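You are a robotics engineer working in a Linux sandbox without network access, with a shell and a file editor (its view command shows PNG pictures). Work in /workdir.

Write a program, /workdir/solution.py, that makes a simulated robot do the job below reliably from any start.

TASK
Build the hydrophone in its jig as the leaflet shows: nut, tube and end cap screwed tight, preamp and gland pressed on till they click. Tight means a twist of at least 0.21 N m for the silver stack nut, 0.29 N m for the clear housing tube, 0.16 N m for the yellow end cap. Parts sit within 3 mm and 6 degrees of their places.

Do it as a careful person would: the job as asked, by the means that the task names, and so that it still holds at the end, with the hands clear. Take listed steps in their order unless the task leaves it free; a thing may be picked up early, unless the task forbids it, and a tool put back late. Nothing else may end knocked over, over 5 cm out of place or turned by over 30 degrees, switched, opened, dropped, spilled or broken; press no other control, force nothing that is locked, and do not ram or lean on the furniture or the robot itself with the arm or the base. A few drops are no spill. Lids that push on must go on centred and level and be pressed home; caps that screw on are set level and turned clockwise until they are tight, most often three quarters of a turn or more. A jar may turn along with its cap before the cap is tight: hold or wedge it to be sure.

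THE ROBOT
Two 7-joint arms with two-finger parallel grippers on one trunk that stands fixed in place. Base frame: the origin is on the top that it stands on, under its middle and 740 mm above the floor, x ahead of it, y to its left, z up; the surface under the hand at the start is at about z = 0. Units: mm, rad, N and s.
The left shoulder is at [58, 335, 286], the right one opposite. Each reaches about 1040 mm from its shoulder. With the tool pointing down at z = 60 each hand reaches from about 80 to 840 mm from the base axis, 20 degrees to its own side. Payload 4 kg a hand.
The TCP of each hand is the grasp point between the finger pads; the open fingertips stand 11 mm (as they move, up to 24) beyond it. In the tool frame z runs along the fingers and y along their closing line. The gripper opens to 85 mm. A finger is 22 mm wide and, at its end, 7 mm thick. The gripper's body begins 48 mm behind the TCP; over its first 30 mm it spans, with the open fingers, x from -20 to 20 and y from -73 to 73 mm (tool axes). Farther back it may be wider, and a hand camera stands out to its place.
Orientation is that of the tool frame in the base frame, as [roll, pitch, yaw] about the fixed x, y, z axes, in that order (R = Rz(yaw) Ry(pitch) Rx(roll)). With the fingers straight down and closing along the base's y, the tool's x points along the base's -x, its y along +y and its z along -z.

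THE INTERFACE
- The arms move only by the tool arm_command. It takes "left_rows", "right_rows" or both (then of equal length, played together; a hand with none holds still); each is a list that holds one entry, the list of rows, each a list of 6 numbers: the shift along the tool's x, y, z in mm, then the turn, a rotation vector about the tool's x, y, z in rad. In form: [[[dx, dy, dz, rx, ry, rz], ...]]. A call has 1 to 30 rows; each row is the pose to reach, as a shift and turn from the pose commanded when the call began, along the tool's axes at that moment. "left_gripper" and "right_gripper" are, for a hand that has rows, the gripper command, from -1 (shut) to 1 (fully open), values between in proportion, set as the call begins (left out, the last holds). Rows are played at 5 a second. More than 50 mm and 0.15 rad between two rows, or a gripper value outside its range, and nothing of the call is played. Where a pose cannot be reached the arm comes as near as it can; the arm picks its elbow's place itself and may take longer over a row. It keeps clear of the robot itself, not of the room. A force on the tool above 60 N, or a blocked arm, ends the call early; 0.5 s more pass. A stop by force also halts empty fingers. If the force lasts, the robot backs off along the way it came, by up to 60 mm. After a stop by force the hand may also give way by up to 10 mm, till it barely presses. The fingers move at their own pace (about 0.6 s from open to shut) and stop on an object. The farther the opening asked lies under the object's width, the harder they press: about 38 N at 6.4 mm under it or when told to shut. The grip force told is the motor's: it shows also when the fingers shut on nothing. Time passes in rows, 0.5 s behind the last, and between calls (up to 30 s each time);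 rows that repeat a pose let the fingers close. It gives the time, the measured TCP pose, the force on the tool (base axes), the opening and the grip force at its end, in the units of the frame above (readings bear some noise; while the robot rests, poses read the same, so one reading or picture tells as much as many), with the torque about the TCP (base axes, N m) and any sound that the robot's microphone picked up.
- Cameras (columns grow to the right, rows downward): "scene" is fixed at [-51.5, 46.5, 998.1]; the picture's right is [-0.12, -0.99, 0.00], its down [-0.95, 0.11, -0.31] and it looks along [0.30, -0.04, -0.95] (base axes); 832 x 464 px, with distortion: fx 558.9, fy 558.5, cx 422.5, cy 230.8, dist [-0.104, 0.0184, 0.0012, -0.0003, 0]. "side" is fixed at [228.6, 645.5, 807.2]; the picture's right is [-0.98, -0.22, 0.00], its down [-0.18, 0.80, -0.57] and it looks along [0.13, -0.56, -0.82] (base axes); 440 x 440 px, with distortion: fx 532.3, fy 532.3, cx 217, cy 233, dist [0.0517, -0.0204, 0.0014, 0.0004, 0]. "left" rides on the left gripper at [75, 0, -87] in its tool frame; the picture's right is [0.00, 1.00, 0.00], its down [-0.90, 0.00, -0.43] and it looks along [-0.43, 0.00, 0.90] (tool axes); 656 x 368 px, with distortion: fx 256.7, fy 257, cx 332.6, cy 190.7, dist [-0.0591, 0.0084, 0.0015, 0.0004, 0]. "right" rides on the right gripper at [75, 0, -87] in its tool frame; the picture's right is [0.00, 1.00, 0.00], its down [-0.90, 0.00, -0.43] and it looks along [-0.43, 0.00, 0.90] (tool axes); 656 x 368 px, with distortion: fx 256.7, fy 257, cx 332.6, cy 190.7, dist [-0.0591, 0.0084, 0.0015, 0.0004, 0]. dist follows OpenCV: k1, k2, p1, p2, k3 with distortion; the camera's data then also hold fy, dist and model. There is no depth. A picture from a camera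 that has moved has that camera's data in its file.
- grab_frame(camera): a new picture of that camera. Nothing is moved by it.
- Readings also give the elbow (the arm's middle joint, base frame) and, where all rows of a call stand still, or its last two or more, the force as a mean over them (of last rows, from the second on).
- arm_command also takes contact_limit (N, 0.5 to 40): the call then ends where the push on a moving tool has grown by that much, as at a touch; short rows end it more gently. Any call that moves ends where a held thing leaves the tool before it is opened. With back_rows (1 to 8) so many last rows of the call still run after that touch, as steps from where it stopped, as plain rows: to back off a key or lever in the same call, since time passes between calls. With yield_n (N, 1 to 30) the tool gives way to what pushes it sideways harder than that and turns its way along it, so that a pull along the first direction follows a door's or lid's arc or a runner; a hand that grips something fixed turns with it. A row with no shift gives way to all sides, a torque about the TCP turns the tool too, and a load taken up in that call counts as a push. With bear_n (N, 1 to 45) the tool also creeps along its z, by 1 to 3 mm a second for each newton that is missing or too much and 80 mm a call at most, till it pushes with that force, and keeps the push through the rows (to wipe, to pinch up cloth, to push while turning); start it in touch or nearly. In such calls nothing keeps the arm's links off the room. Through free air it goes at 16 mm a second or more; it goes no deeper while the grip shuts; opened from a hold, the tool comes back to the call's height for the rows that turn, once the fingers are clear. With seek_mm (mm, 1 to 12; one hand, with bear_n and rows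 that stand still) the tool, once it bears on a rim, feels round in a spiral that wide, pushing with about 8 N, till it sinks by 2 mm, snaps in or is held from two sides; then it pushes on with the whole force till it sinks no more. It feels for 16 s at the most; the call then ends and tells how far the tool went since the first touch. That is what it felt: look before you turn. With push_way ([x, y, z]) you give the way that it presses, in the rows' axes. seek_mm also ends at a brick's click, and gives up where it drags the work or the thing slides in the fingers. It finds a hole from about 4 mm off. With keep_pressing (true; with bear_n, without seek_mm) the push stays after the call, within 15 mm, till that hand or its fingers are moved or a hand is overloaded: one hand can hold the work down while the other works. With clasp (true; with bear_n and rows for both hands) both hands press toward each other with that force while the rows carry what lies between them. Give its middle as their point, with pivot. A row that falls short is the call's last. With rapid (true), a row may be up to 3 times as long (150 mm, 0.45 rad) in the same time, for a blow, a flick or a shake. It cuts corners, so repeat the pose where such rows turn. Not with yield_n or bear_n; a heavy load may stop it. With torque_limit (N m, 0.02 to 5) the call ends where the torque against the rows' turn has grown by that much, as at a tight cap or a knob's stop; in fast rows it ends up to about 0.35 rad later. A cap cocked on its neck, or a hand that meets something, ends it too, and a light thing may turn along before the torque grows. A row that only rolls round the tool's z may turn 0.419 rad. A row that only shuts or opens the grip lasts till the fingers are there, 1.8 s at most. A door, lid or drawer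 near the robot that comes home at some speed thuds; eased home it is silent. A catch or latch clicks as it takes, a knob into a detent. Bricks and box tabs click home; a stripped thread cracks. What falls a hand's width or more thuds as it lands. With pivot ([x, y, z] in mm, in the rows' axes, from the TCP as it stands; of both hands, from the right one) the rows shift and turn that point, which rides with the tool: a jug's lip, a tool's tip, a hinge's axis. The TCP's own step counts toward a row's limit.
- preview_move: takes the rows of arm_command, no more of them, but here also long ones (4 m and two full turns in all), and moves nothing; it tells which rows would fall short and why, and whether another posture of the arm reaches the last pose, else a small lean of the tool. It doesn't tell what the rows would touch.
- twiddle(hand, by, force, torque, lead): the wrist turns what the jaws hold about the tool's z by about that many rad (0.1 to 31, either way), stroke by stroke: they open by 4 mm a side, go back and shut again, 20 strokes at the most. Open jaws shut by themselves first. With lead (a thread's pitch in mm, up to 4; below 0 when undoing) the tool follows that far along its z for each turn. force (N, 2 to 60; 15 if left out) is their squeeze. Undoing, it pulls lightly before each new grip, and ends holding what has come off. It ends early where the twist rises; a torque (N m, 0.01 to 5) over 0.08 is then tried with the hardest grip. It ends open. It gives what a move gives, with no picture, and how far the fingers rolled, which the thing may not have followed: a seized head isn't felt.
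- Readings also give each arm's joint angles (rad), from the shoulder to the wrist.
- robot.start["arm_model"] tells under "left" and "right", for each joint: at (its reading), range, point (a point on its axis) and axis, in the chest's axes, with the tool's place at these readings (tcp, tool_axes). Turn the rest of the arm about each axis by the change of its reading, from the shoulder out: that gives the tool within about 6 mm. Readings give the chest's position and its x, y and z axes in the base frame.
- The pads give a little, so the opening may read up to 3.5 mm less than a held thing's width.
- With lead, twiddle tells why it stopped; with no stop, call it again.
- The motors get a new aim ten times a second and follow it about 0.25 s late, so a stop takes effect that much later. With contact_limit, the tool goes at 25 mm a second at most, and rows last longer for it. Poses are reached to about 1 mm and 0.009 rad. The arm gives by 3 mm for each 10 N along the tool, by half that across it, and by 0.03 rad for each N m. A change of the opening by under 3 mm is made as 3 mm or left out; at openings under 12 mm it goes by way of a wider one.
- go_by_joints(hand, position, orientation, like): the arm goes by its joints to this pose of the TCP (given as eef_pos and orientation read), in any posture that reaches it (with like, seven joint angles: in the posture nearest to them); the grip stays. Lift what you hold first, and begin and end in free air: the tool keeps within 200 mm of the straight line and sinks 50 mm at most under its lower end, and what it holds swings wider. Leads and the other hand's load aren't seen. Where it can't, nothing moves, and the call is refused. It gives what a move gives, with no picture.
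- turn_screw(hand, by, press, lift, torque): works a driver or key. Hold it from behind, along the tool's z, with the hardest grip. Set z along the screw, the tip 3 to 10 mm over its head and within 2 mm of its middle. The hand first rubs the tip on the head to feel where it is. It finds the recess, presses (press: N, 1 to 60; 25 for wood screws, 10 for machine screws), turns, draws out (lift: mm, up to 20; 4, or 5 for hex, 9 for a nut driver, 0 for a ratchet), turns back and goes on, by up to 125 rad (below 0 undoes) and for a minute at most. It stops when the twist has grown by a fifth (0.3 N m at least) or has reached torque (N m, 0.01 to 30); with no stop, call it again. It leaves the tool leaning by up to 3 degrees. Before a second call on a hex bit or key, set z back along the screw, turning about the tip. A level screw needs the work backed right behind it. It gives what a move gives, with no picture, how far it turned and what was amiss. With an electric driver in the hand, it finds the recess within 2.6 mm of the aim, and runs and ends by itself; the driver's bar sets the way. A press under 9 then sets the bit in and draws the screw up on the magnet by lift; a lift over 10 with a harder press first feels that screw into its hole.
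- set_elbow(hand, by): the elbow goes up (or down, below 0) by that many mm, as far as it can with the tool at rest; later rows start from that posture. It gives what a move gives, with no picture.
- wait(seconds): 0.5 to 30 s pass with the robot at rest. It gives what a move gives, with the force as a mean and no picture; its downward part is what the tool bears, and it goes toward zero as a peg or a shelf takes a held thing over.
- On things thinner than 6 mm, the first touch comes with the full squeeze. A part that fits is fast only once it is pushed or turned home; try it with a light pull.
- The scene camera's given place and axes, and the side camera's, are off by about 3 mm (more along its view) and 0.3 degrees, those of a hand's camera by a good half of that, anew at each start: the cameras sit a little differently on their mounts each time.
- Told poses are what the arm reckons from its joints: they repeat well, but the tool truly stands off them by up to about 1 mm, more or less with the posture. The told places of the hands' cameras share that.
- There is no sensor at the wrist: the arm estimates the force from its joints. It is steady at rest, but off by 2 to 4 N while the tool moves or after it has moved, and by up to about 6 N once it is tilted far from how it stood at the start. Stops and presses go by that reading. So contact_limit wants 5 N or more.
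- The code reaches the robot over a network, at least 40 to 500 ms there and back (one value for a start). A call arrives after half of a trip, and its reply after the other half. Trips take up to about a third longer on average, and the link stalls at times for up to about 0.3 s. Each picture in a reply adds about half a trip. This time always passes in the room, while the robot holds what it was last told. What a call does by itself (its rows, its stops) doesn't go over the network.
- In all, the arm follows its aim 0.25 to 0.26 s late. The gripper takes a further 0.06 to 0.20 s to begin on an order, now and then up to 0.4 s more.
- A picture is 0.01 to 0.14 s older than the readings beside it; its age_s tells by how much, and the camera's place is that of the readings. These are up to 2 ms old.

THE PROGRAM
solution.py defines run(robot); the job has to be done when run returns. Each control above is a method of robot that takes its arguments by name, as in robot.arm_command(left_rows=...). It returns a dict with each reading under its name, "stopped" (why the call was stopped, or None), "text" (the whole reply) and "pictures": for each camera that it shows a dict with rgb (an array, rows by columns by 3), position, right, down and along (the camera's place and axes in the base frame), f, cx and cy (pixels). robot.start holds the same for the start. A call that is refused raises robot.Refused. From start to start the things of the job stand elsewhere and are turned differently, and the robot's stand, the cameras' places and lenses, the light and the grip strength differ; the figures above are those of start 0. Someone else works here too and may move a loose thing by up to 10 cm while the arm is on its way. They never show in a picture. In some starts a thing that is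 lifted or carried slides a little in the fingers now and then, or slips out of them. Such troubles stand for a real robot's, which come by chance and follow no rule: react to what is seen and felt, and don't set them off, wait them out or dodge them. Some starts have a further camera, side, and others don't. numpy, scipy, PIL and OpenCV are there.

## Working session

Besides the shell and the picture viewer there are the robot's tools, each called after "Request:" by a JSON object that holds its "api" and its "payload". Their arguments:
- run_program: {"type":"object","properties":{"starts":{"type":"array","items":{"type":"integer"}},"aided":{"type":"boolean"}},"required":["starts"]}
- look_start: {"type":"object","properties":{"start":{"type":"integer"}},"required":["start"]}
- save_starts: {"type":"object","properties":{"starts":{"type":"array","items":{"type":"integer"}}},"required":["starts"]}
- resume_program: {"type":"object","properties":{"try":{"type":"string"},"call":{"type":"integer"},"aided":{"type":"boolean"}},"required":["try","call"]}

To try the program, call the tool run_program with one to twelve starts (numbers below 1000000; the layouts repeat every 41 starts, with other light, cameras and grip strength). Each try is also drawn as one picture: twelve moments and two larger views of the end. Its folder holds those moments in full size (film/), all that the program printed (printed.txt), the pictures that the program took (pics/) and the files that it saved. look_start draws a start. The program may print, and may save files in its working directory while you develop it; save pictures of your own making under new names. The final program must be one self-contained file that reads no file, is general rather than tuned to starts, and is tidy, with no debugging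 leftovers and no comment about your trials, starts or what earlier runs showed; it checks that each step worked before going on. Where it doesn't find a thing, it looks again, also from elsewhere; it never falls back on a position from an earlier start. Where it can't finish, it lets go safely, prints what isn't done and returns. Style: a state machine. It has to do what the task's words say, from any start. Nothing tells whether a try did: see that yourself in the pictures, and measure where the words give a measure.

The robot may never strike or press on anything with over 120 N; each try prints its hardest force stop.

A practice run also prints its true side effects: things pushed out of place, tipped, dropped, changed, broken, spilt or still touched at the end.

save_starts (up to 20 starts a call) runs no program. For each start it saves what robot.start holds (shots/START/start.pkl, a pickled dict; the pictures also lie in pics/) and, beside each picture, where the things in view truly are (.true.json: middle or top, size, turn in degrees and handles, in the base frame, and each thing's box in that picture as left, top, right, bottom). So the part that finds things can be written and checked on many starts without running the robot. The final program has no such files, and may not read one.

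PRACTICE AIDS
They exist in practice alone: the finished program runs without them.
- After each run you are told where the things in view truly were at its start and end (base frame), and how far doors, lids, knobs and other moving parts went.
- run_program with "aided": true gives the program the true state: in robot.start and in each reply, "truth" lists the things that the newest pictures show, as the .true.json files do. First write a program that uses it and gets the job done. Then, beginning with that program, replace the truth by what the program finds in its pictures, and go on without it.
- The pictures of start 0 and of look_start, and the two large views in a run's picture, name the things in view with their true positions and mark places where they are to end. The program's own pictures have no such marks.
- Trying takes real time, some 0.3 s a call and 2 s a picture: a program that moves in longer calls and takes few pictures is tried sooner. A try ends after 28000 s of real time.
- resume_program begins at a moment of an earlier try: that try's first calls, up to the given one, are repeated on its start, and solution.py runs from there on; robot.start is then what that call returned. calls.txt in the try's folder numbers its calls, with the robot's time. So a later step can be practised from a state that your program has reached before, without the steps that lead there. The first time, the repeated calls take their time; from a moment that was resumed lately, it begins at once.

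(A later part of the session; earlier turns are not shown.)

View /workdir/v/sc0.png

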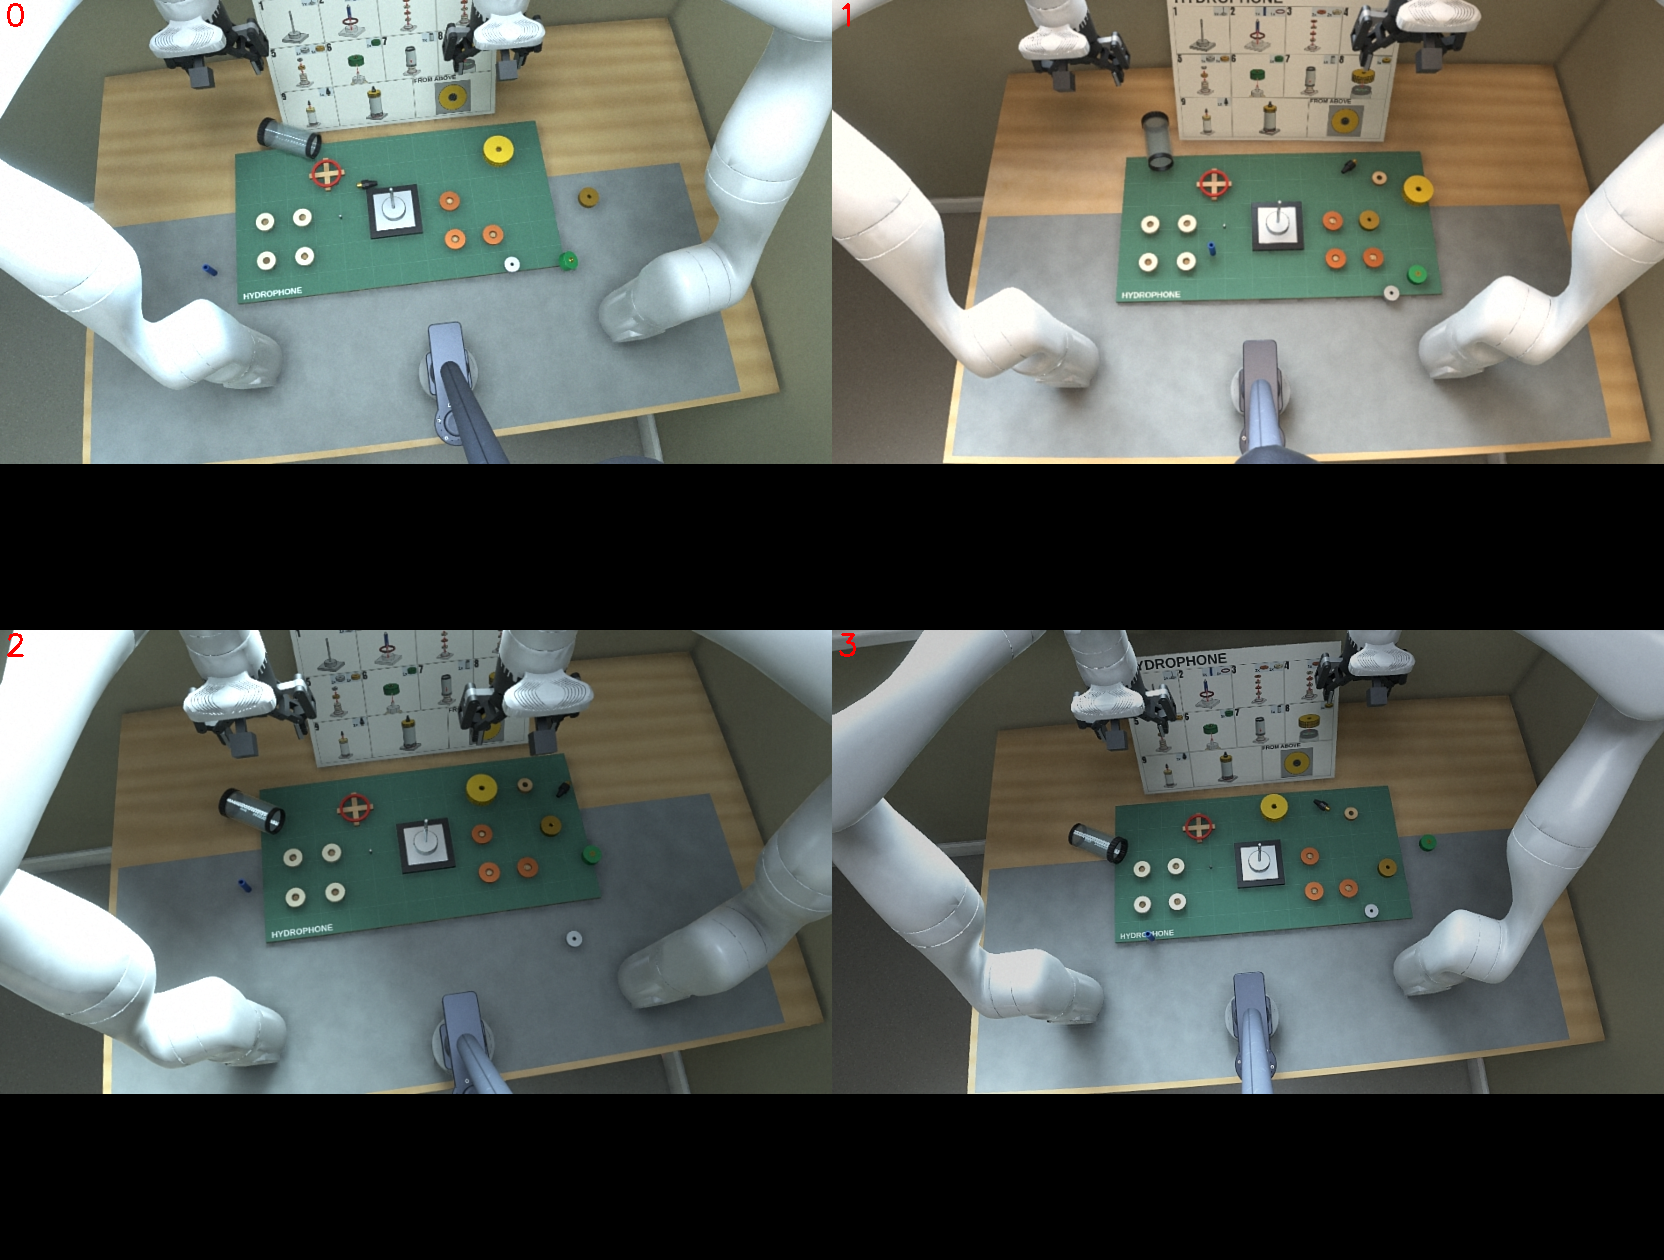

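View /workdir/v/sc2.png

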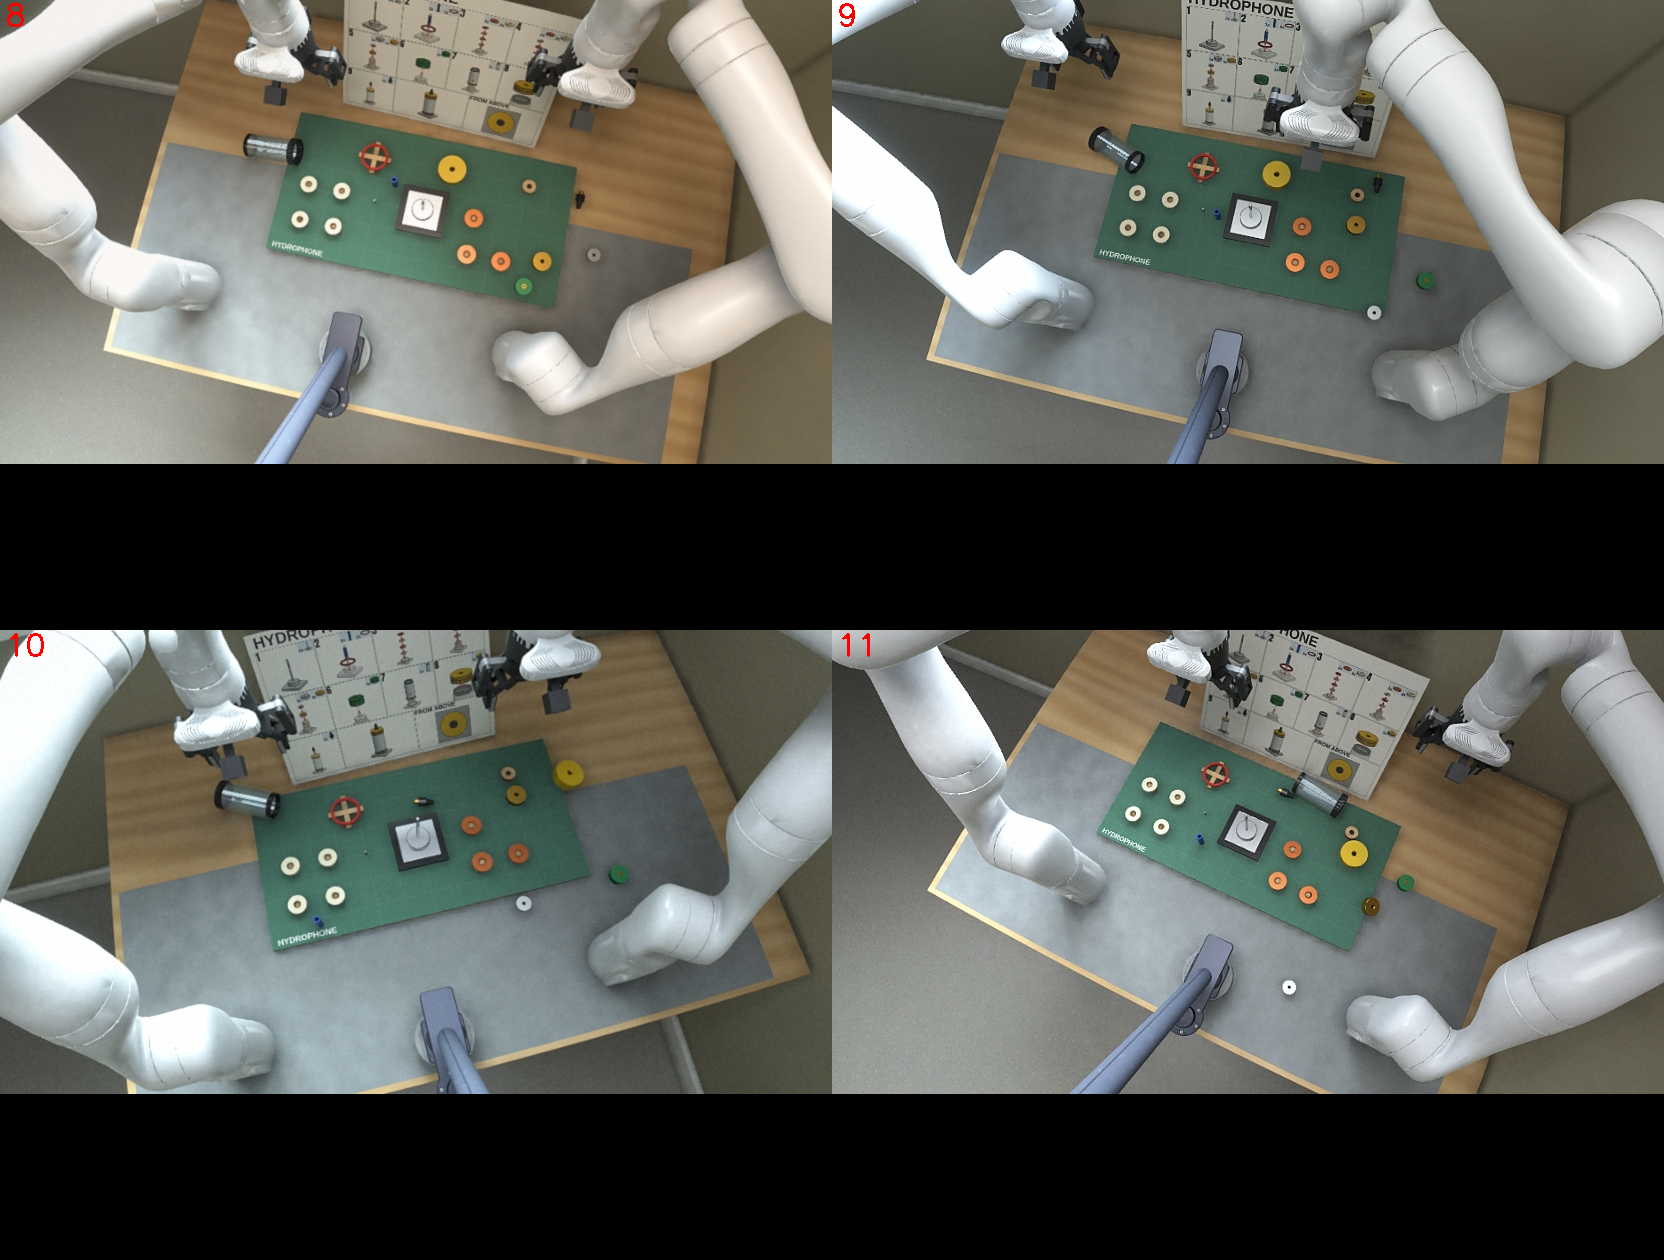

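```bash
cd /workdir && cat > devlib.py <<'EOF'
import numpy as np, cv2, pickle, os, math
from scipy.spatial.transform import Rotation as Rot
def Rz(a): return Rot.from_euler('z',a).as_matrix()
def Ry(a): return Rot.from_euler('y',a).as_matrix()
def Rx(a): return Rot.from_euler('x',a).as_matrix()
DOWN=np.diag([-1.,1,-1])
class Rig:
    def __init__(s,robot):
        s.robot=robot; s.r=dict(robot.start); s.n=0
    def pose(s,h):
        return np.array(s.r[h+'_eef_pos'],float), Rot.from_euler('xyz',s.r[h+'_orientation']).as_matrix()
    def upd(s,r):
        s.r.update(r); return r
    def move(s,h,p,R=None,grip=None,step=40,rstep=0.13,hold=0,**kw):
        while True:
            p0,R0=s.pose(h)
            if R is None: R=R0
            d=R0.T@(np.array(p,float)-p0); w=Rot.from_matrix(R0.T@R).as_rotvec()
            n=max(1,math.ceil(np.linalg.norm(d)/step),math.ceil(np.linalg.norm(w)/rstep))
            m=min(n,30-hold)
            rows=[[float(x) for x in np.r_[d,w]*(i+1)/n] for i in range(m)]
            rows+= [rows[-1]]*hold
            a={h+'_rows':[rows]}
            if grip is not None: a[h+'_gripper']=grip
            r=s.upd(s.robot.arm_command(**a,**kw))
            if m==n or r['stopped']: return r
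    def snap(s,cam,name):
        r=s.robot.grab_frame(camera=cam)
        p=r['pictures'][cam]
        pickle.dump((p,{k:v for k,v in s.r.items() if k not in('pictures',)},r.get('truth')),open(f'{name}.pkl','wb'))
        cv2.imwrite(f'{name}.png',p['rgb'][:,:,::-1])
        return p
EOF
cat > solution.py <<'EOF'
import sys; sys.path.insert(0,'/workdir')
from devlib import *
def run(robot):
    g=Rig(robot)
    print(os.getcwd()); print([a for a in dir(robot) if not a.startswith('_')])
    print(robot.start['truth'])
    r=g.move('left',[350,350,300],DOWN); print(r['text']); print(r.keys(), list(r['pictures']))
    R=Ry(-math.radians(38))@DOWN
    n=np.array([-0.89,0,0.45]); up=np.array([0.45,0,0.89]); c=np.array([560,47,133.])
    r=g.move('right',c+n*170+R[:,0]*-75+R[:,2]*87+[-30,0,60],R)
    r=g.move('right',c+n*230+R[:,0]*-75+R[:,2]*87,R); print(r['text'])
    g.snap('right','leaf_all')
    k=0
    for v in (85,0,-60):
        for y in (130,0,-130):
            cam=c+up*v+[0,y,0]+n*150
            r=g.move('right',cam+R[:,0]*-75+R[:,2]*87,R); print(r['stopped'],r['right_eef_pos'])
            g.snap('right',f'leaf{k}'); k+=1
EOF
```

```text
(no output)
```

Request:
{"api": "run_program", "payload": {"starts": [0], "aided": true}}

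```text
start 0: the program ran to its end; ended at 26 s after 22 calls; force stops 0; side effects: none; picture: runs/002_start0/film.png
truly, at the start (base frame, mm): red seal ring middle [395.0, 180.0, 20.0], turned -88.0 degrees; blue insulating sleeve middle [230.0, 405.0, 23.0], turned -38.0 degrees; cream piezo ring middle [310.0, 230.0, 21.0], turned -94.0 degrees; copper contact ring middle [235.0, -45.0, 20.0], turned -85.0 degrees; cream piezo ring middle [310.0, 300.0, 21.0], turned -89.0 degrees; copper contact ring middle [235.0, -115.0, 20.0], turned -89.0 degrees; cream piezo ring middle [235.0, 230.0, 21.0], turned -89.0 degrees; copper contact ring middle [310.0, -45.0, 20.0], turned -90.0 degrees; cream piezo ring middle [235.0, 300.0, 21.0], turned -94.0 degrees; brass tail weight middle [290.0, -311.0, 7.0], turned 78.0 degrees; silver stack nut middle [175.0, -140.0, 16.0], turned 60.0 degrees; green preamp can middle [170.0, -245.0, 16.0], turned -24.0 degrees; clear housing tube middle [470.0, 244.0, 35.0], turned -25.0 degrees; yellow end cap middle [401.0, -152.0, 20.0], turned -137.0 degrees; black cable gland middle [363.0, 105.0, 18.0], turned -179.0 degrees; hydrophone leaflet middle [589.0, 47.0, 133.0], turned -90.0 degrees
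truly, at the end (base frame, mm): red seal ring middle [395.0, 180.0, 20.0], turned -88.0 degrees; blue insulating sleeve middle [230.0, 405.0, 23.0], turned -38.0 degrees; cream piezo ring middle [310.0, 230.0, 21.0], turned -94.0 degrees; copper contact ring middle [235.0, -45.0, 20.0], turned -85.0 degrees; cream piezo ring middle [310.0, 300.0, 21.0], turned -89.0 degrees; copper contact ring middle [235.0, -115.0, 20.0], turned -89.0 degrees; cream piezo ring middle [235.0, 230.0, 21.0], turned -89.0 degrees; copper contact ring middle [310.0, -45.0, 20.0], turned -90.0 degrees; cream piezo ring middle [235.0, 300.0, 21.0], turned -94.0 degrees; brass tail weight middle [290.0, -311.0, 7.0], turned 78.0 degrees; silver stack nut middle [175.0, -140.0, 16.0], turned 60.0 degrees; green preamp can middle [170.0, -245.0, 16.0], turned -24.0 degrees; clear housing tube middle [470.0, 244.0, 35.0], turned -25.0 degrees; yellow end cap middle [401.0, -152.0, 20.0], turned -137.0 degrees; black cable gland middle [363.0, 105.0, 18.0], turned -179.0 degrees; hydrophone leaflet middle [589.0, 47.0, 133.0], turned -90.0 degrees
'foot_top_z': [10.0, 30.0]}, {'name': 'black cable gland', 'centre': [363.0, 105.0, 18.0], 'size': [19.0, 19.0, 39.0], 'yaw': -179.0, 'tilt': 90, 'foot_top_z': [7.0, 30.0]}, {'name': 'hydrophone leaflet', 'centre': [589.0, 47.0, 133.0], 'size': [420.0, 193.0, 265.0], 'yaw': -90.0, 'tilt': 0, 'foot_top_z': [0.0, 265.0]}]
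t: 2.1
left_eef_pos: [350.4, 349.8, 299.7]
left_orientation: [3.141, 0.002, -3.142]
left_contact_force: [1.0, -1.9, 0.4]
left_moment: [0.3, 0.34, 0.26]
left_width: 85.2
left_grip_force: 0.0
left_joint angles: [-1.503, 0.134, -1.541, 1.878, 0.141, 1.262, 3.06]
left_elbow: [51.9, 380.9, 704.1]
right_eef_pos: [444.4, -115.9, 253.0]
right_orientation: [-3.142, -0.004, 3.136]
right_contact_force: [0.2, -0.1, 0.0]
right_moment: [0.01, 0.0, 0.01]
right_width: 85.2
right_grip_force: 0.1
right_joint angles: [0.131, 0.419, -0.541, 1.574, 0.223, 1.213, 2.423]
right_elbow: [227.1, -314.0, 672.2]
left joints allow a turn about the tool's z of: [1.222, -6.283]
chest position: [0.2, -0.0, 285.7]
chest axes: [[1.0, 0.0, 0.0], [0.0, 1.0, 0.0], [0.0, 0.0, 1.0]]
dict_keys(['stopped', 'text', 't', 'left_eef_pos', 'left_orientation', 'left_contact_force', 'left_moment', 'left_width', 'left_grip_force', 'left_joint angles', 'left_elbow', 'right_eef_pos', 'right_orientation', 'right_contact_force', 'right_moment', 'right_width', 'right_grip_force', 'right_joint angles', 'right_elbow', "left joints allow a turn about the tool's z of", 'chest position', 'chest axes', 'truth', 'pictures']) []
t: 5.3
left_eef_pos: [350.6, 349.7, 299.9]
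left_orientation: [3.141, 0.0, -3.142]
left_contact_force: [0.9, -1.8, 0.4]
left_moment: [0.28, 0.33, 0.26]
left_width: 85.2
left_grip_force: 0.1
left_joint angles: [-1.496, 0.136, -1.536, 1.876, 0.141, 1.264, 3.058]
left_elbow: [51.9, 380.9, 704.1]
right_eef_pos: [467.5, 46.5, 214.0]
right_orientation: [3.14, 0.669, 3.139]
right_contact_force: [-0.3, -2.6, -0.4]
right_moment: [0.38, -0.14, 0.12]
right_width: 85.2
right_grip_force: 0.1
right_joint angles: [0.86, 0.497, -0.267, 1.784, 1.059, 0.834, 1.33]
right_elbow: [194.0, -182.9, 656.0]
right joints allow a turn about the tool's z of: [5.934, -1.745]
chest position: [0.2, -0.0, 285.7]
chest axes: [[1.0, 0.0, 0.0], [0.0, 1.0, 0.0], [0.0, 0.0, 1.0]]
None [576.6, 178.1, 252.6]
None [577.6, 47.8, 254.7]
None [577.6, -83.5, 253.6]
None [540.3, 176.3, 178.3]
None [538.9, 47.7, 177.5]
None [539.0, -83.0, 178.4]
None [512.7, 175.5, 124.6]
None [511.8, 48.2, 124.5]
None [511.7, -82.6, 124.2]
```

```bash
cd /workdir && ls -R runs | head -60; head -c 900 runs/002_start0/printed.txt; cat runs/002_start0/calls.txt | cut -c1-200 | head
```

```text
runs:
002_start0

runs/002_start0:
calls.txt
film
film.png
leaf0.pkl
leaf0.png
leaf1.pkl
leaf1.png
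leaf2.pkl
leaf2.png
leaf3.pkl
leaf3.png
leaf4.pkl
leaf4.png
leaf5.pkl
leaf5.png
leaf6.pkl
leaf6.png
leaf7.pkl
leaf7.png
leaf8.pkl
leaf8.png
leaf_all.pkl
leaf_all.png
pics
printed.txt
solution.py

runs/002_start0/film:
00_0s.png
01_0s.png
02_5s.png
03_5s.png
04_11s.png
05_11s.png
06_16s.png
07_16s.png
08_21s.png
09_21s.png
10_26s.png
11_26s.png

runs/002_start0/pics:
000_left.json
000_left.png
000_right.json
000_right.png
000_scene.json
000_scene.png
000_side.json
000_side.png
005_right.json
005_right.png
007_right.json
007_right.png
009_right.json
009_right.png
/workdir/runs/002_start0
['Refused', 'start']
[{'name': 'red seal ring', 'centre': [395.0, 180.0, 20.0], 'size': [57.0, 57.0, 5.0], 'yaw': -88.0, 'tilt': 0, 'foot_top_z': [17.0, 22.0]}, {'name': 'blue insulating sleeve', 'centre': [230.0, 405.0, 23.0], 'size': [12.0, 12.0, 45.0], 'yaw': -38.0, 'tilt': 0, 'foot_top_z': [0.0, 45.0]}, {'name': 'cream piezo ring', 'centre': [310.0, 230.0, 21.0], 'size': [34.0, 34.0, 8.0], 'yaw': -94.0, 'tilt': 0, 'foot_top_z': [17.0, 25.0]}, {'name': 'copper contact ring', 'centre': [235.0, -45.0, 20.0], 'size': [38.0, 38.0, 5.0], 'yaw': -85.0, 'tilt': 0, 'foot_top_z': [17.0, 22.0]}, {'name': 'cream piezo ring', 'centre': [310.0, 300.0, 21.0], 'size': [34.0, 34.0, 8.0], 'yaw': -89.0, 'tilt': 0, 'foot_top_z': [17.0, 25.0]}, {'name': 'copper contact ring', 'centre': [235.0, -115.0, 20.0], 'size': [38.0, 38.0, 5.0], 'yaw': -89.0, 'tilt': 0, 'foot_top_z': [17.0,1 2.1 s arm_command
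2 4.2 s arm_command
3 5.3 s arm_command
4 5.4 s grab_frame
5 7.2 s arm_command
6 7.3 s grab_frame
7 8.8 s arm_command
8 9.0 s grab_frame
9 10.8 s arm_command
10 10.9 s grab_frame
```

```bash
cd /workdir && python3 -c "
import cv2,numpy as np
d='runs/002_start0/'
im=cv2.imread(d+'leaf_all.png')[::-1,::-1]
cv2.imwrite('v/a.png',cv2.resize(im,None,fx=2,fy=2,interpolation=cv2.INTER_CUBIC))
ims=[cv2.imread(d+f'leaf{k}.png')[::-1,::-1] for k in range(9)]
cv2.imwrite('v/b.png',np.vstack([np.hstack(ims[i:i+3]) for i in (0,3,6)]))
"
```

```text
(no output)
```

View /workdir/v/b.png

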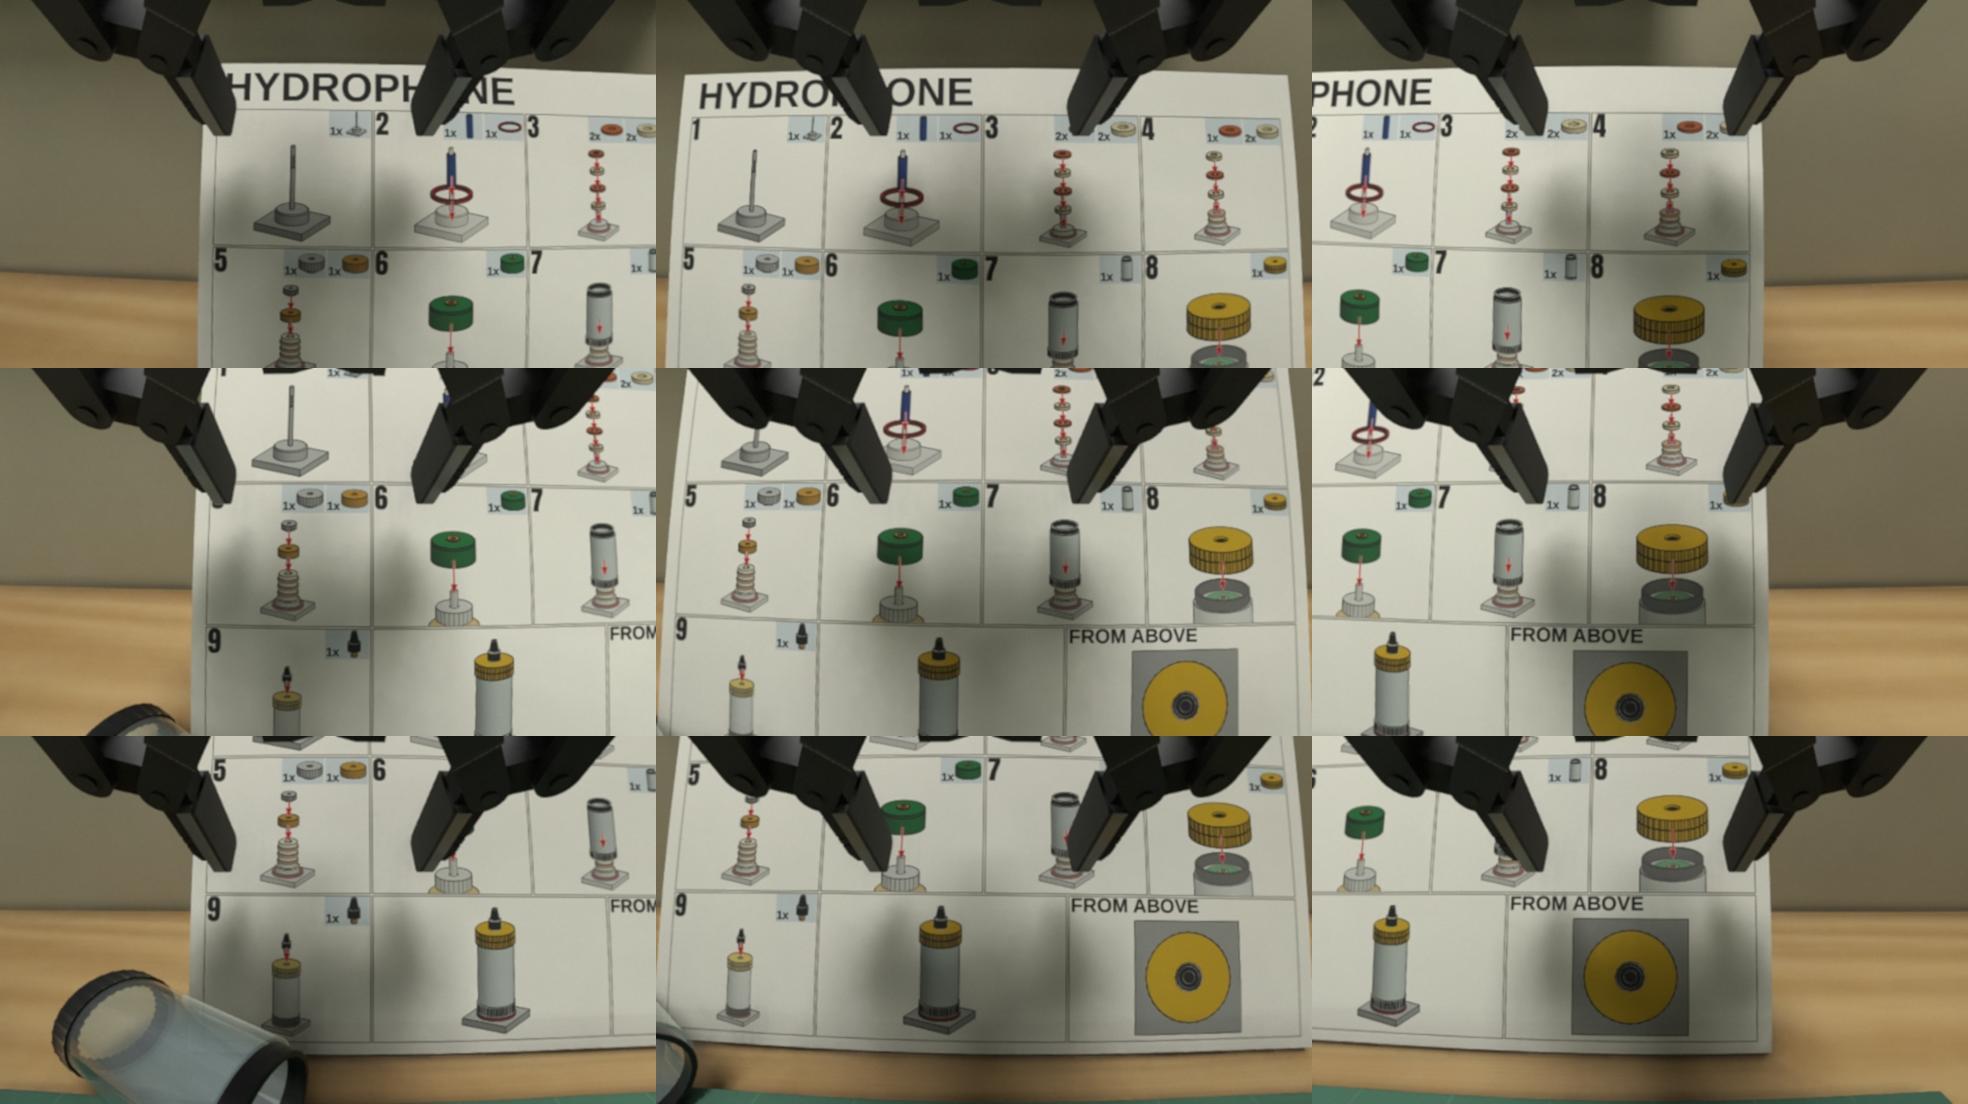

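```bash
cd /workdir && python3 -c "
import cv2,numpy as np
d='runs/002_start0/'
ims=[cv2.imread(d+f'leaf{k}.png')[::-1,::-1] for k in range(9)]
def c(k,x,y,w=110,h=140): return cv2.resize(ims[k][y:y+h,x:x+w],None,fx=3.5,fy=3.5,interpolation=cv2.INTER_CUBIC)
a=np.hstack([c(1,190,110),c(1,355,110),c(2,300,110),c(4,40,120)])
b=np.hstack([c(4,190,120),c(5,140,120),c(6,235,160),c(8,25,160)])
cv2.imwrite('v/b.png',np.vstack([a,b]))
"
```

```text
(no output)
```

View /workdir/v/b.png

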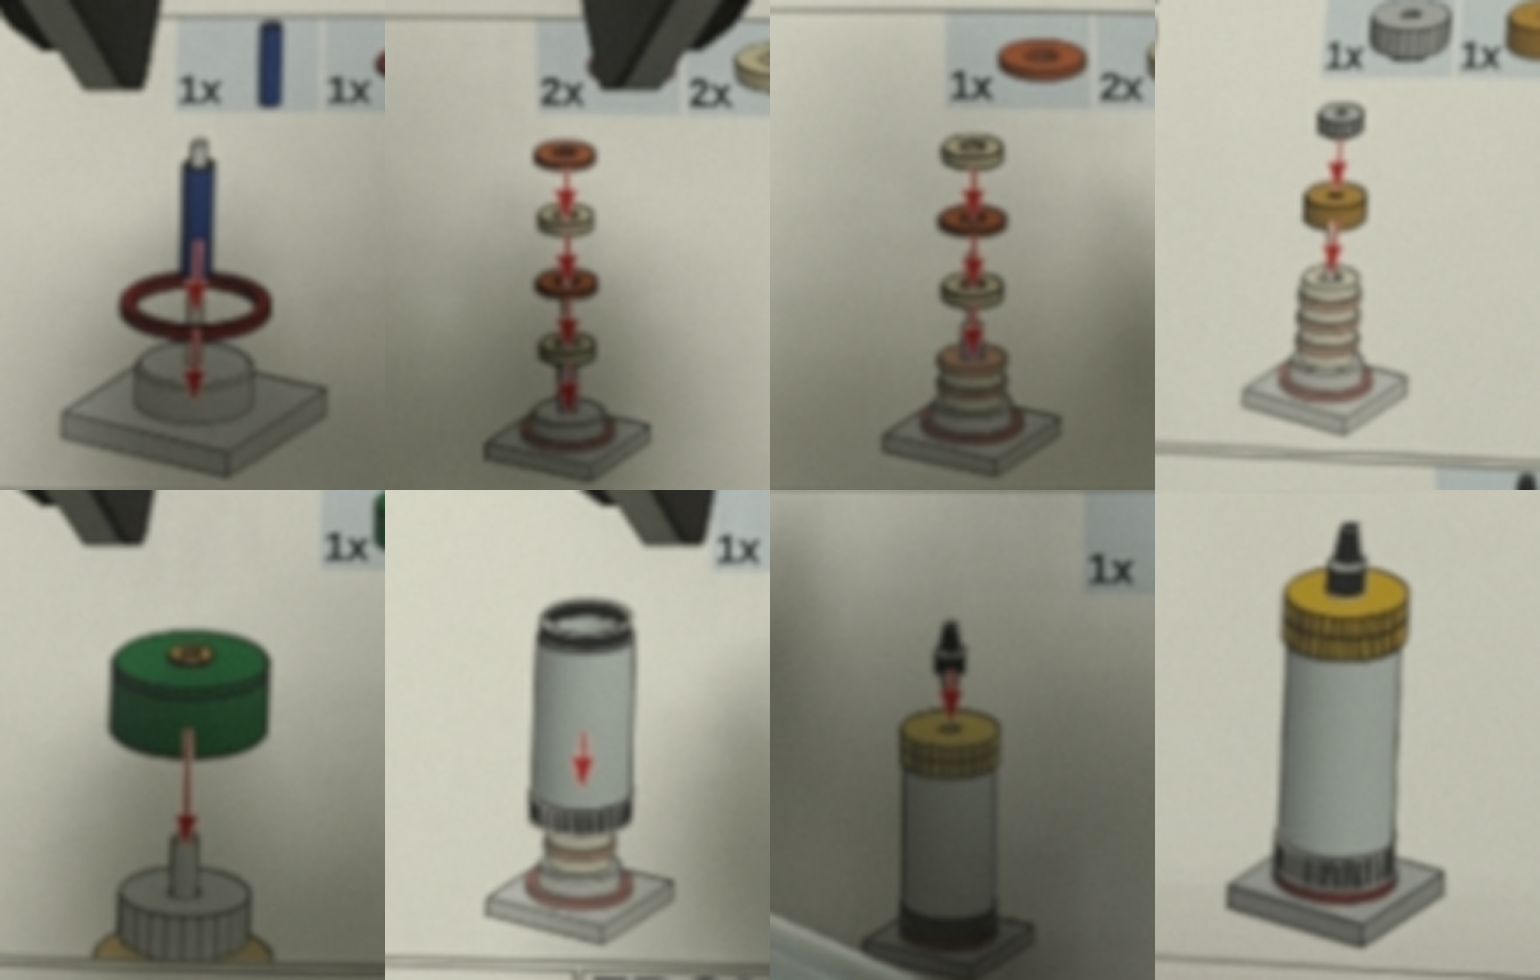

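```bash
cd /workdir && cat > lay.py <<'EOF'
import json,pickle,glob,sys
def truth(i):
    T={}
    for f in sorted(glob.glob(f'/workdir/shots/{i}/pics/*.true.json')):
        for th in json.load(open(f))['things']:
            T[(th['name'],tuple(th['centre']))]=th
    return list(T.values())
if __name__=='__main__':
  for i in range(int(sys.argv[1]),int(sys.argv[2])):
    T=truth(i); s=[t for t in T if 'seal' in t['name']][0]['centre']; J=(s[0]-90,s[1]-120)
    out=f'{i:2d} J={J[0]:.0f},{J[1]:.0f} '
    for k in ('sleeve','weight','nut','preamp','tube','cap','gland','leaflet'):
        for t in T:
            if k in t['name'].split():
                c=t['centre']; out+=f"|{k[:3]} {c[0]:.0f},{c[1]:.0f},{c[2]:.0f}"+(f" t{t['tilt']}" if t['tilt'] else '')+(f" y{t['yaw']:.0f}" if k in('tube','gland','leaflet') else '')
    print(out,len(T))
EOF
python3 lay.py 0 20
cat > solution.py <<'EOF'
import sys; sys.path.insert(0,'/workdir')
from devlib import *
def run(robot):
    g=Rig(robot)
    T={t['name'].split()[-1] if 'ring' not in t['name'] else t['name'].split()[1]:t for t in robot.start['truth']}
    J=np.array(T['seal']['centre'])+[-90,-120,0]
    g.move('right',[350,-300,300],DOWN)
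    def view(h,name,c,dz):
        g.move(h,[c[0]+20,c[1],max(g.pose(h)[0][2],dz,150)],DOWN)
        g.move(h,[c[0]+20,c[1],dz],DOWN,hold=1); g.snap(h,name)
    for k in ('seal','piezo','sleeve','tube'): view('left',k,T[k]['centre'],95)
    view('left','jig',J+[20,0,0],150)
    view('left','jig2',J+[60,0,0],150)
    view('left','pin',J+[-20,115,0],95)
    g.move('left',[350,350,300],DOWN)
    for k in ('contact','weight','nut','can','cap','gland'): view('right',k,T[k]['centre'],75)
    view('right','stand',J+[95,-215,0],75)
EOF
```

```text
 0 J=305,60 |sle 230,405,23|wei 290,-311,7|nut 175,-140,16|pre 170,-245,16 t30|tub 470,244,35 t86 y-25|cap 401,-152,20|gla 363,105,18 t90 y-179|lea 589,47,133 y-90 16
 1 J=305,-40 |sle 255,82,32|wei 310,-215,16|nut 166,-241,16|pre 200,-293,18|tub 484,192,33 t84 y-76|cap 370,-317,19|gla 427,-187,18 t90 y-138|lea 593,-60,133 y-92 16
 2 J=355,10 |sle 319,339,23|wei 360,-225,16|nut 147,-221,7|pre 293,-287,18|tub 457,317,35 t83 y57|cap 450,-110,19|gla 431,-266,19 t90 y137 16
 3 J=305,-40 |sle 168,185,32|wei 272,-302,16|nut 184,-254,16|pre 323,-402,9|tub 373,290,32 t97 y62|cap 425,-82,19|gla 424,-185,19 t90 y56|lea 588,-12,133 y-89 16
 4 J=355,10 |sle 268,296,32|wei 323,-344,7|nut 89,-179,7|pre 202,-311,9|tub 412,339,27 t91 y-176|cap 450,-110,19|gla 409,-51,19 t90 y-16|lea 630,24,133 y-89 16
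 5 J=355,-40 |sle 397,312,23|wei 373,-229,16|nut 226,-237,16|pre 362,-337,18|tub 484,176,35 t90 y-113|cap 478,-328,19|gla 419,-147,18 t90 y-140 16
 6 J=355,10 |sle 391,340,23|wei 219,-202,16|nut 361,-201,16|pre 216,-324,9|tub 445,-6,36 t91 y77|cap 468,-339,10|gla 421,68,19 t90 y-144|lea 635,-9,133 y-88 16
 7 J=305,60 |sle 277,184,32|wei 338,-308,7|nut 195,-213,16|pre 92,-171,9|tub 439,336,36 t91 y32|cap 402,99,19|gla 427,-203,19 t90 y139|lea 585,60,133 y-90 16
 8 J=305,-90 |sle 348,-23,32|wei 252,-347,16|nut 288,-452,7|pre 195,-319,18|tub 367,240,32 t97 y91|cap 400,-132,19|gla 397,-406,9 t90 y-92|lea 592,-87,133 y-92 16
 9 J=305,10 |sle 297,77,32|wei 336,-202,16|nut 168,-266,16|pre 254,-361,9|tub 389,314,35 t83 y130|cap 407,-23,19|gla 434,-233,18 t90 y-89 16
10 J=355,-40 |sle 242,167,32|wei 401,-246,16|nut 193,-198,7|pre 204,-390,9|tub 505,256,36 t90 y65|cap 421,-360,15 t11|gla 429,-70,19 t90 y-107 16
11 J=305,60 |sle 244,139,32|wei 269,-243,15 t29|nut 48,-157,7|pre 350,-294,9|tub 443,-48,36 t91 y83|cap 356,-167,19|gla 421,20,19 t90 y-71|lea 585,60,133 y-90 16
12 J=305,-90 |sle 327,-33,32|wei 171,-393,15 t28|nut 259,-465,7|pre 346,-349,18|tub 380,206,35 t90 y17|cap 415,-168,19|gla 453,-352,18 t90 y-86|lea 593,-100,133 y-92 16
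13 J=355,-140 |sle 356,-317,32|wei 364,-436,16|nut 255,-495,7|pre 253,-374,18|tub 433,93,36 t91 y-115|cap 484,-198,19|gla 433,-404,19 t90 y106 16
14 J=355,10 |sle 270,302,32|wei 281,-228,16|nut 363,-184,16|pre 315,-367,9|tub 523,294,35 t83 y12|cap 479,-36,19|gla 501,-316,10 t90 y-65|lea 635,10,133 y-90 16
15 J=355,10 |sle 326,292,32|wei 397,-228,16|nut 379,-360,7|pre 329,-231,18|tub 428,217,36 t91 y28|cap 445,-60,19|gla 489,-263,19 t90 y176 16
16 J=355,10 |sle 170,314,23|wei 304,-297,14 t23|nut 103,-178,7|pre 402,-338,9|tub 422,258,36 t91 y65|cap 457,-125,19|gla 427,-236,19 t90 y-3 16
17 J=305,-40 |sle 181,283,6 t90|wei 316,-431,7|nut 168,-318,16|pre 185,-385,9|tub 400,234,35 t90 y-21|cap 404,-189,19|gla 409,-290,18 t90 y166|lea 586,-27,133 y-92 16
18 J=355,10 |sle 358,87,32|wei 370,-230,16|nut 358,-343,7|pre 297,-249,18|tub 453,264,36 t91 y110|cap 465,-79,19|gla 499,-202,19 t90 y-14 16
19 J=355,60 |sle 376,384,6 t90|wei 210,-212,14 t25|nut 370,-98,16|pre 276,-234,18|tub 447,63,36 t91 y76|cap 438,-197,19|gla 495,-216,19 t90 y-162 16
```

Request:
{"api": "run_program", "payload": {"starts": [1], "aided": true}}

```text
start 1: the program ran to its end; ended at 56 s after 44 calls; force stops 0; side effects: none; picture: runs/003_start1/film.png
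truly, at the start (base frame, mm): red seal ring middle [395.0, 80.0, 20.0], turned -88.0 degrees; blue insulating sleeve middle [255.0, 82.0, 32.0], turned -92.0 degrees; cream piezo ring middle [310.0, 130.0, 21.0], turned -94.0 degrees; copper contact ring middle [235.0, -145.0, 20.0], turned -85.0 degrees; cream piezo ring middle [310.0, 200.0, 21.0], turned -89.0 degrees; copper contact ring middle [235.0, -215.0, 20.0], turned -89.0 degrees; cream piezo ring middle [235.0, 130.0, 21.0], turned -89.0 degrees; copper contact ring middle [310.0, -145.0, 20.0], turned -90.0 degrees; cream piezo ring middle [235.0, 200.0, 21.0], turned -94.0 degrees; brass tail weight middle [310.0, -215.0, 16.0], turned -92.0 degrees; silver stack nut middle [166.0, -241.0, 16.0], turned -60.0 degrees; green preamp can middle [200.0, -293.0, 18.0], turned 91.0 degrees; clear housing tube middle [484.0, 192.0, 33.0], turned -76.0 degrees; yellow end cap middle [370.0, -317.0, 19.0], turned 98.0 degrees; black cable gland middle [427.0, -187.0, 18.0], turned -138.0 degrees; hydrophone leaflet middle [593.0, -60.0, 133.0], turned -92.0 degrees
truly, at the end (base frame, mm): red seal ring middle [395.0, 80.0, 20.0], turned -88.0 degrees; blue insulating sleeve middle [255.0, 82.0, 32.0], turned -92.0 degrees; cream piezo ring middle [310.0, 130.0, 21.0], turned -94.0 degrees; copper contact ring middle [235.0, -145.0, 20.0], turned -85.0 degrees; cream piezo ring middle [310.0, 200.0, 21.0], turned -89.0 degrees; copper contact ring middle [235.0, -215.0, 20.0], turned -89.0 degrees; cream piezo ring middle [235.0, 130.0, 21.0], turned -89.0 degrees; copper contact ring middle [310.0, -145.0, 20.0], turned -90.0 degrees; cream piezo ring middle [235.0, 200.0, 21.0], turned -94.0 degrees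; brass tail weight middle [310.0, -215.0, 16.0], turned -92.0 degrees; silver stack nut middle [166.0, -241.0, 16.0], turned -60.0 degrees; green preamp can middle [200.0, -293.0, 18.0], turned 91.0 degrees; clear housing tube middle [484.0, 192.0, 33.0], turned -76.0 degrees; yellow end cap middle [370.0, -317.0, 19.0], turned 98.0 degrees; black cable gland middle [427.0, -187.0, 18.0], turned -138.0 degrees; hydrophone kit board middle [315.0, -40.0, 12.0], turned -90.0 degrees
```

```bash
cd /workdir && cat > mont.py <<'EOF'
import cv2,numpy as np,sys
def mont(files,out,cols=3,crop=None,s=1.0,flip=False,label=True):
    ims=[]
    for f in files:
        im=cv2.imread(f) if isinstance(f,str) else f
        if crop: im=im[crop[1]:crop[3],crop[0]:crop[2]]
        if flip: im=im[::-1,::-1]
        im=np.ascontiguousarray(cv2.resize(im,None,fx=s,fy=s,interpolation=cv2.INTER_CUBIC if s>1 else cv2.INTER_AREA))
        if label and isinstance(f,str): cv2.putText(im,f.split('/')[-1][:-4],(3,14),0,0.5,(255,0,255),1)
        ims.append(im)
    H=max(i.shape[0] for i in ims); W=max(i.shape[1] for i in ims)
    ims=[cv2.copyMakeBorder(i,0,H-i.shape[0],0,W-i.shape[1],0) for i in ims]
    while len(ims)%cols: ims.append(np.zeros_like(ims[0]))
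    cv2.imwrite(out,np.vstack([np.hstack(ims[i:i+cols]) for i in range(0,len(ims),cols)]))
EOF
python3 -c "
from mont import *
d='runs/003_start1/'
mont([d+k+'.png' for k in 'seal piezo sleeve tube jig jig2 pin contact weight nut can cap gland stand'.split()],'v/a.png',cols=4,crop=(200,20,460,230),s=1.8,flip=True)
"
```

```text
(no output)
```

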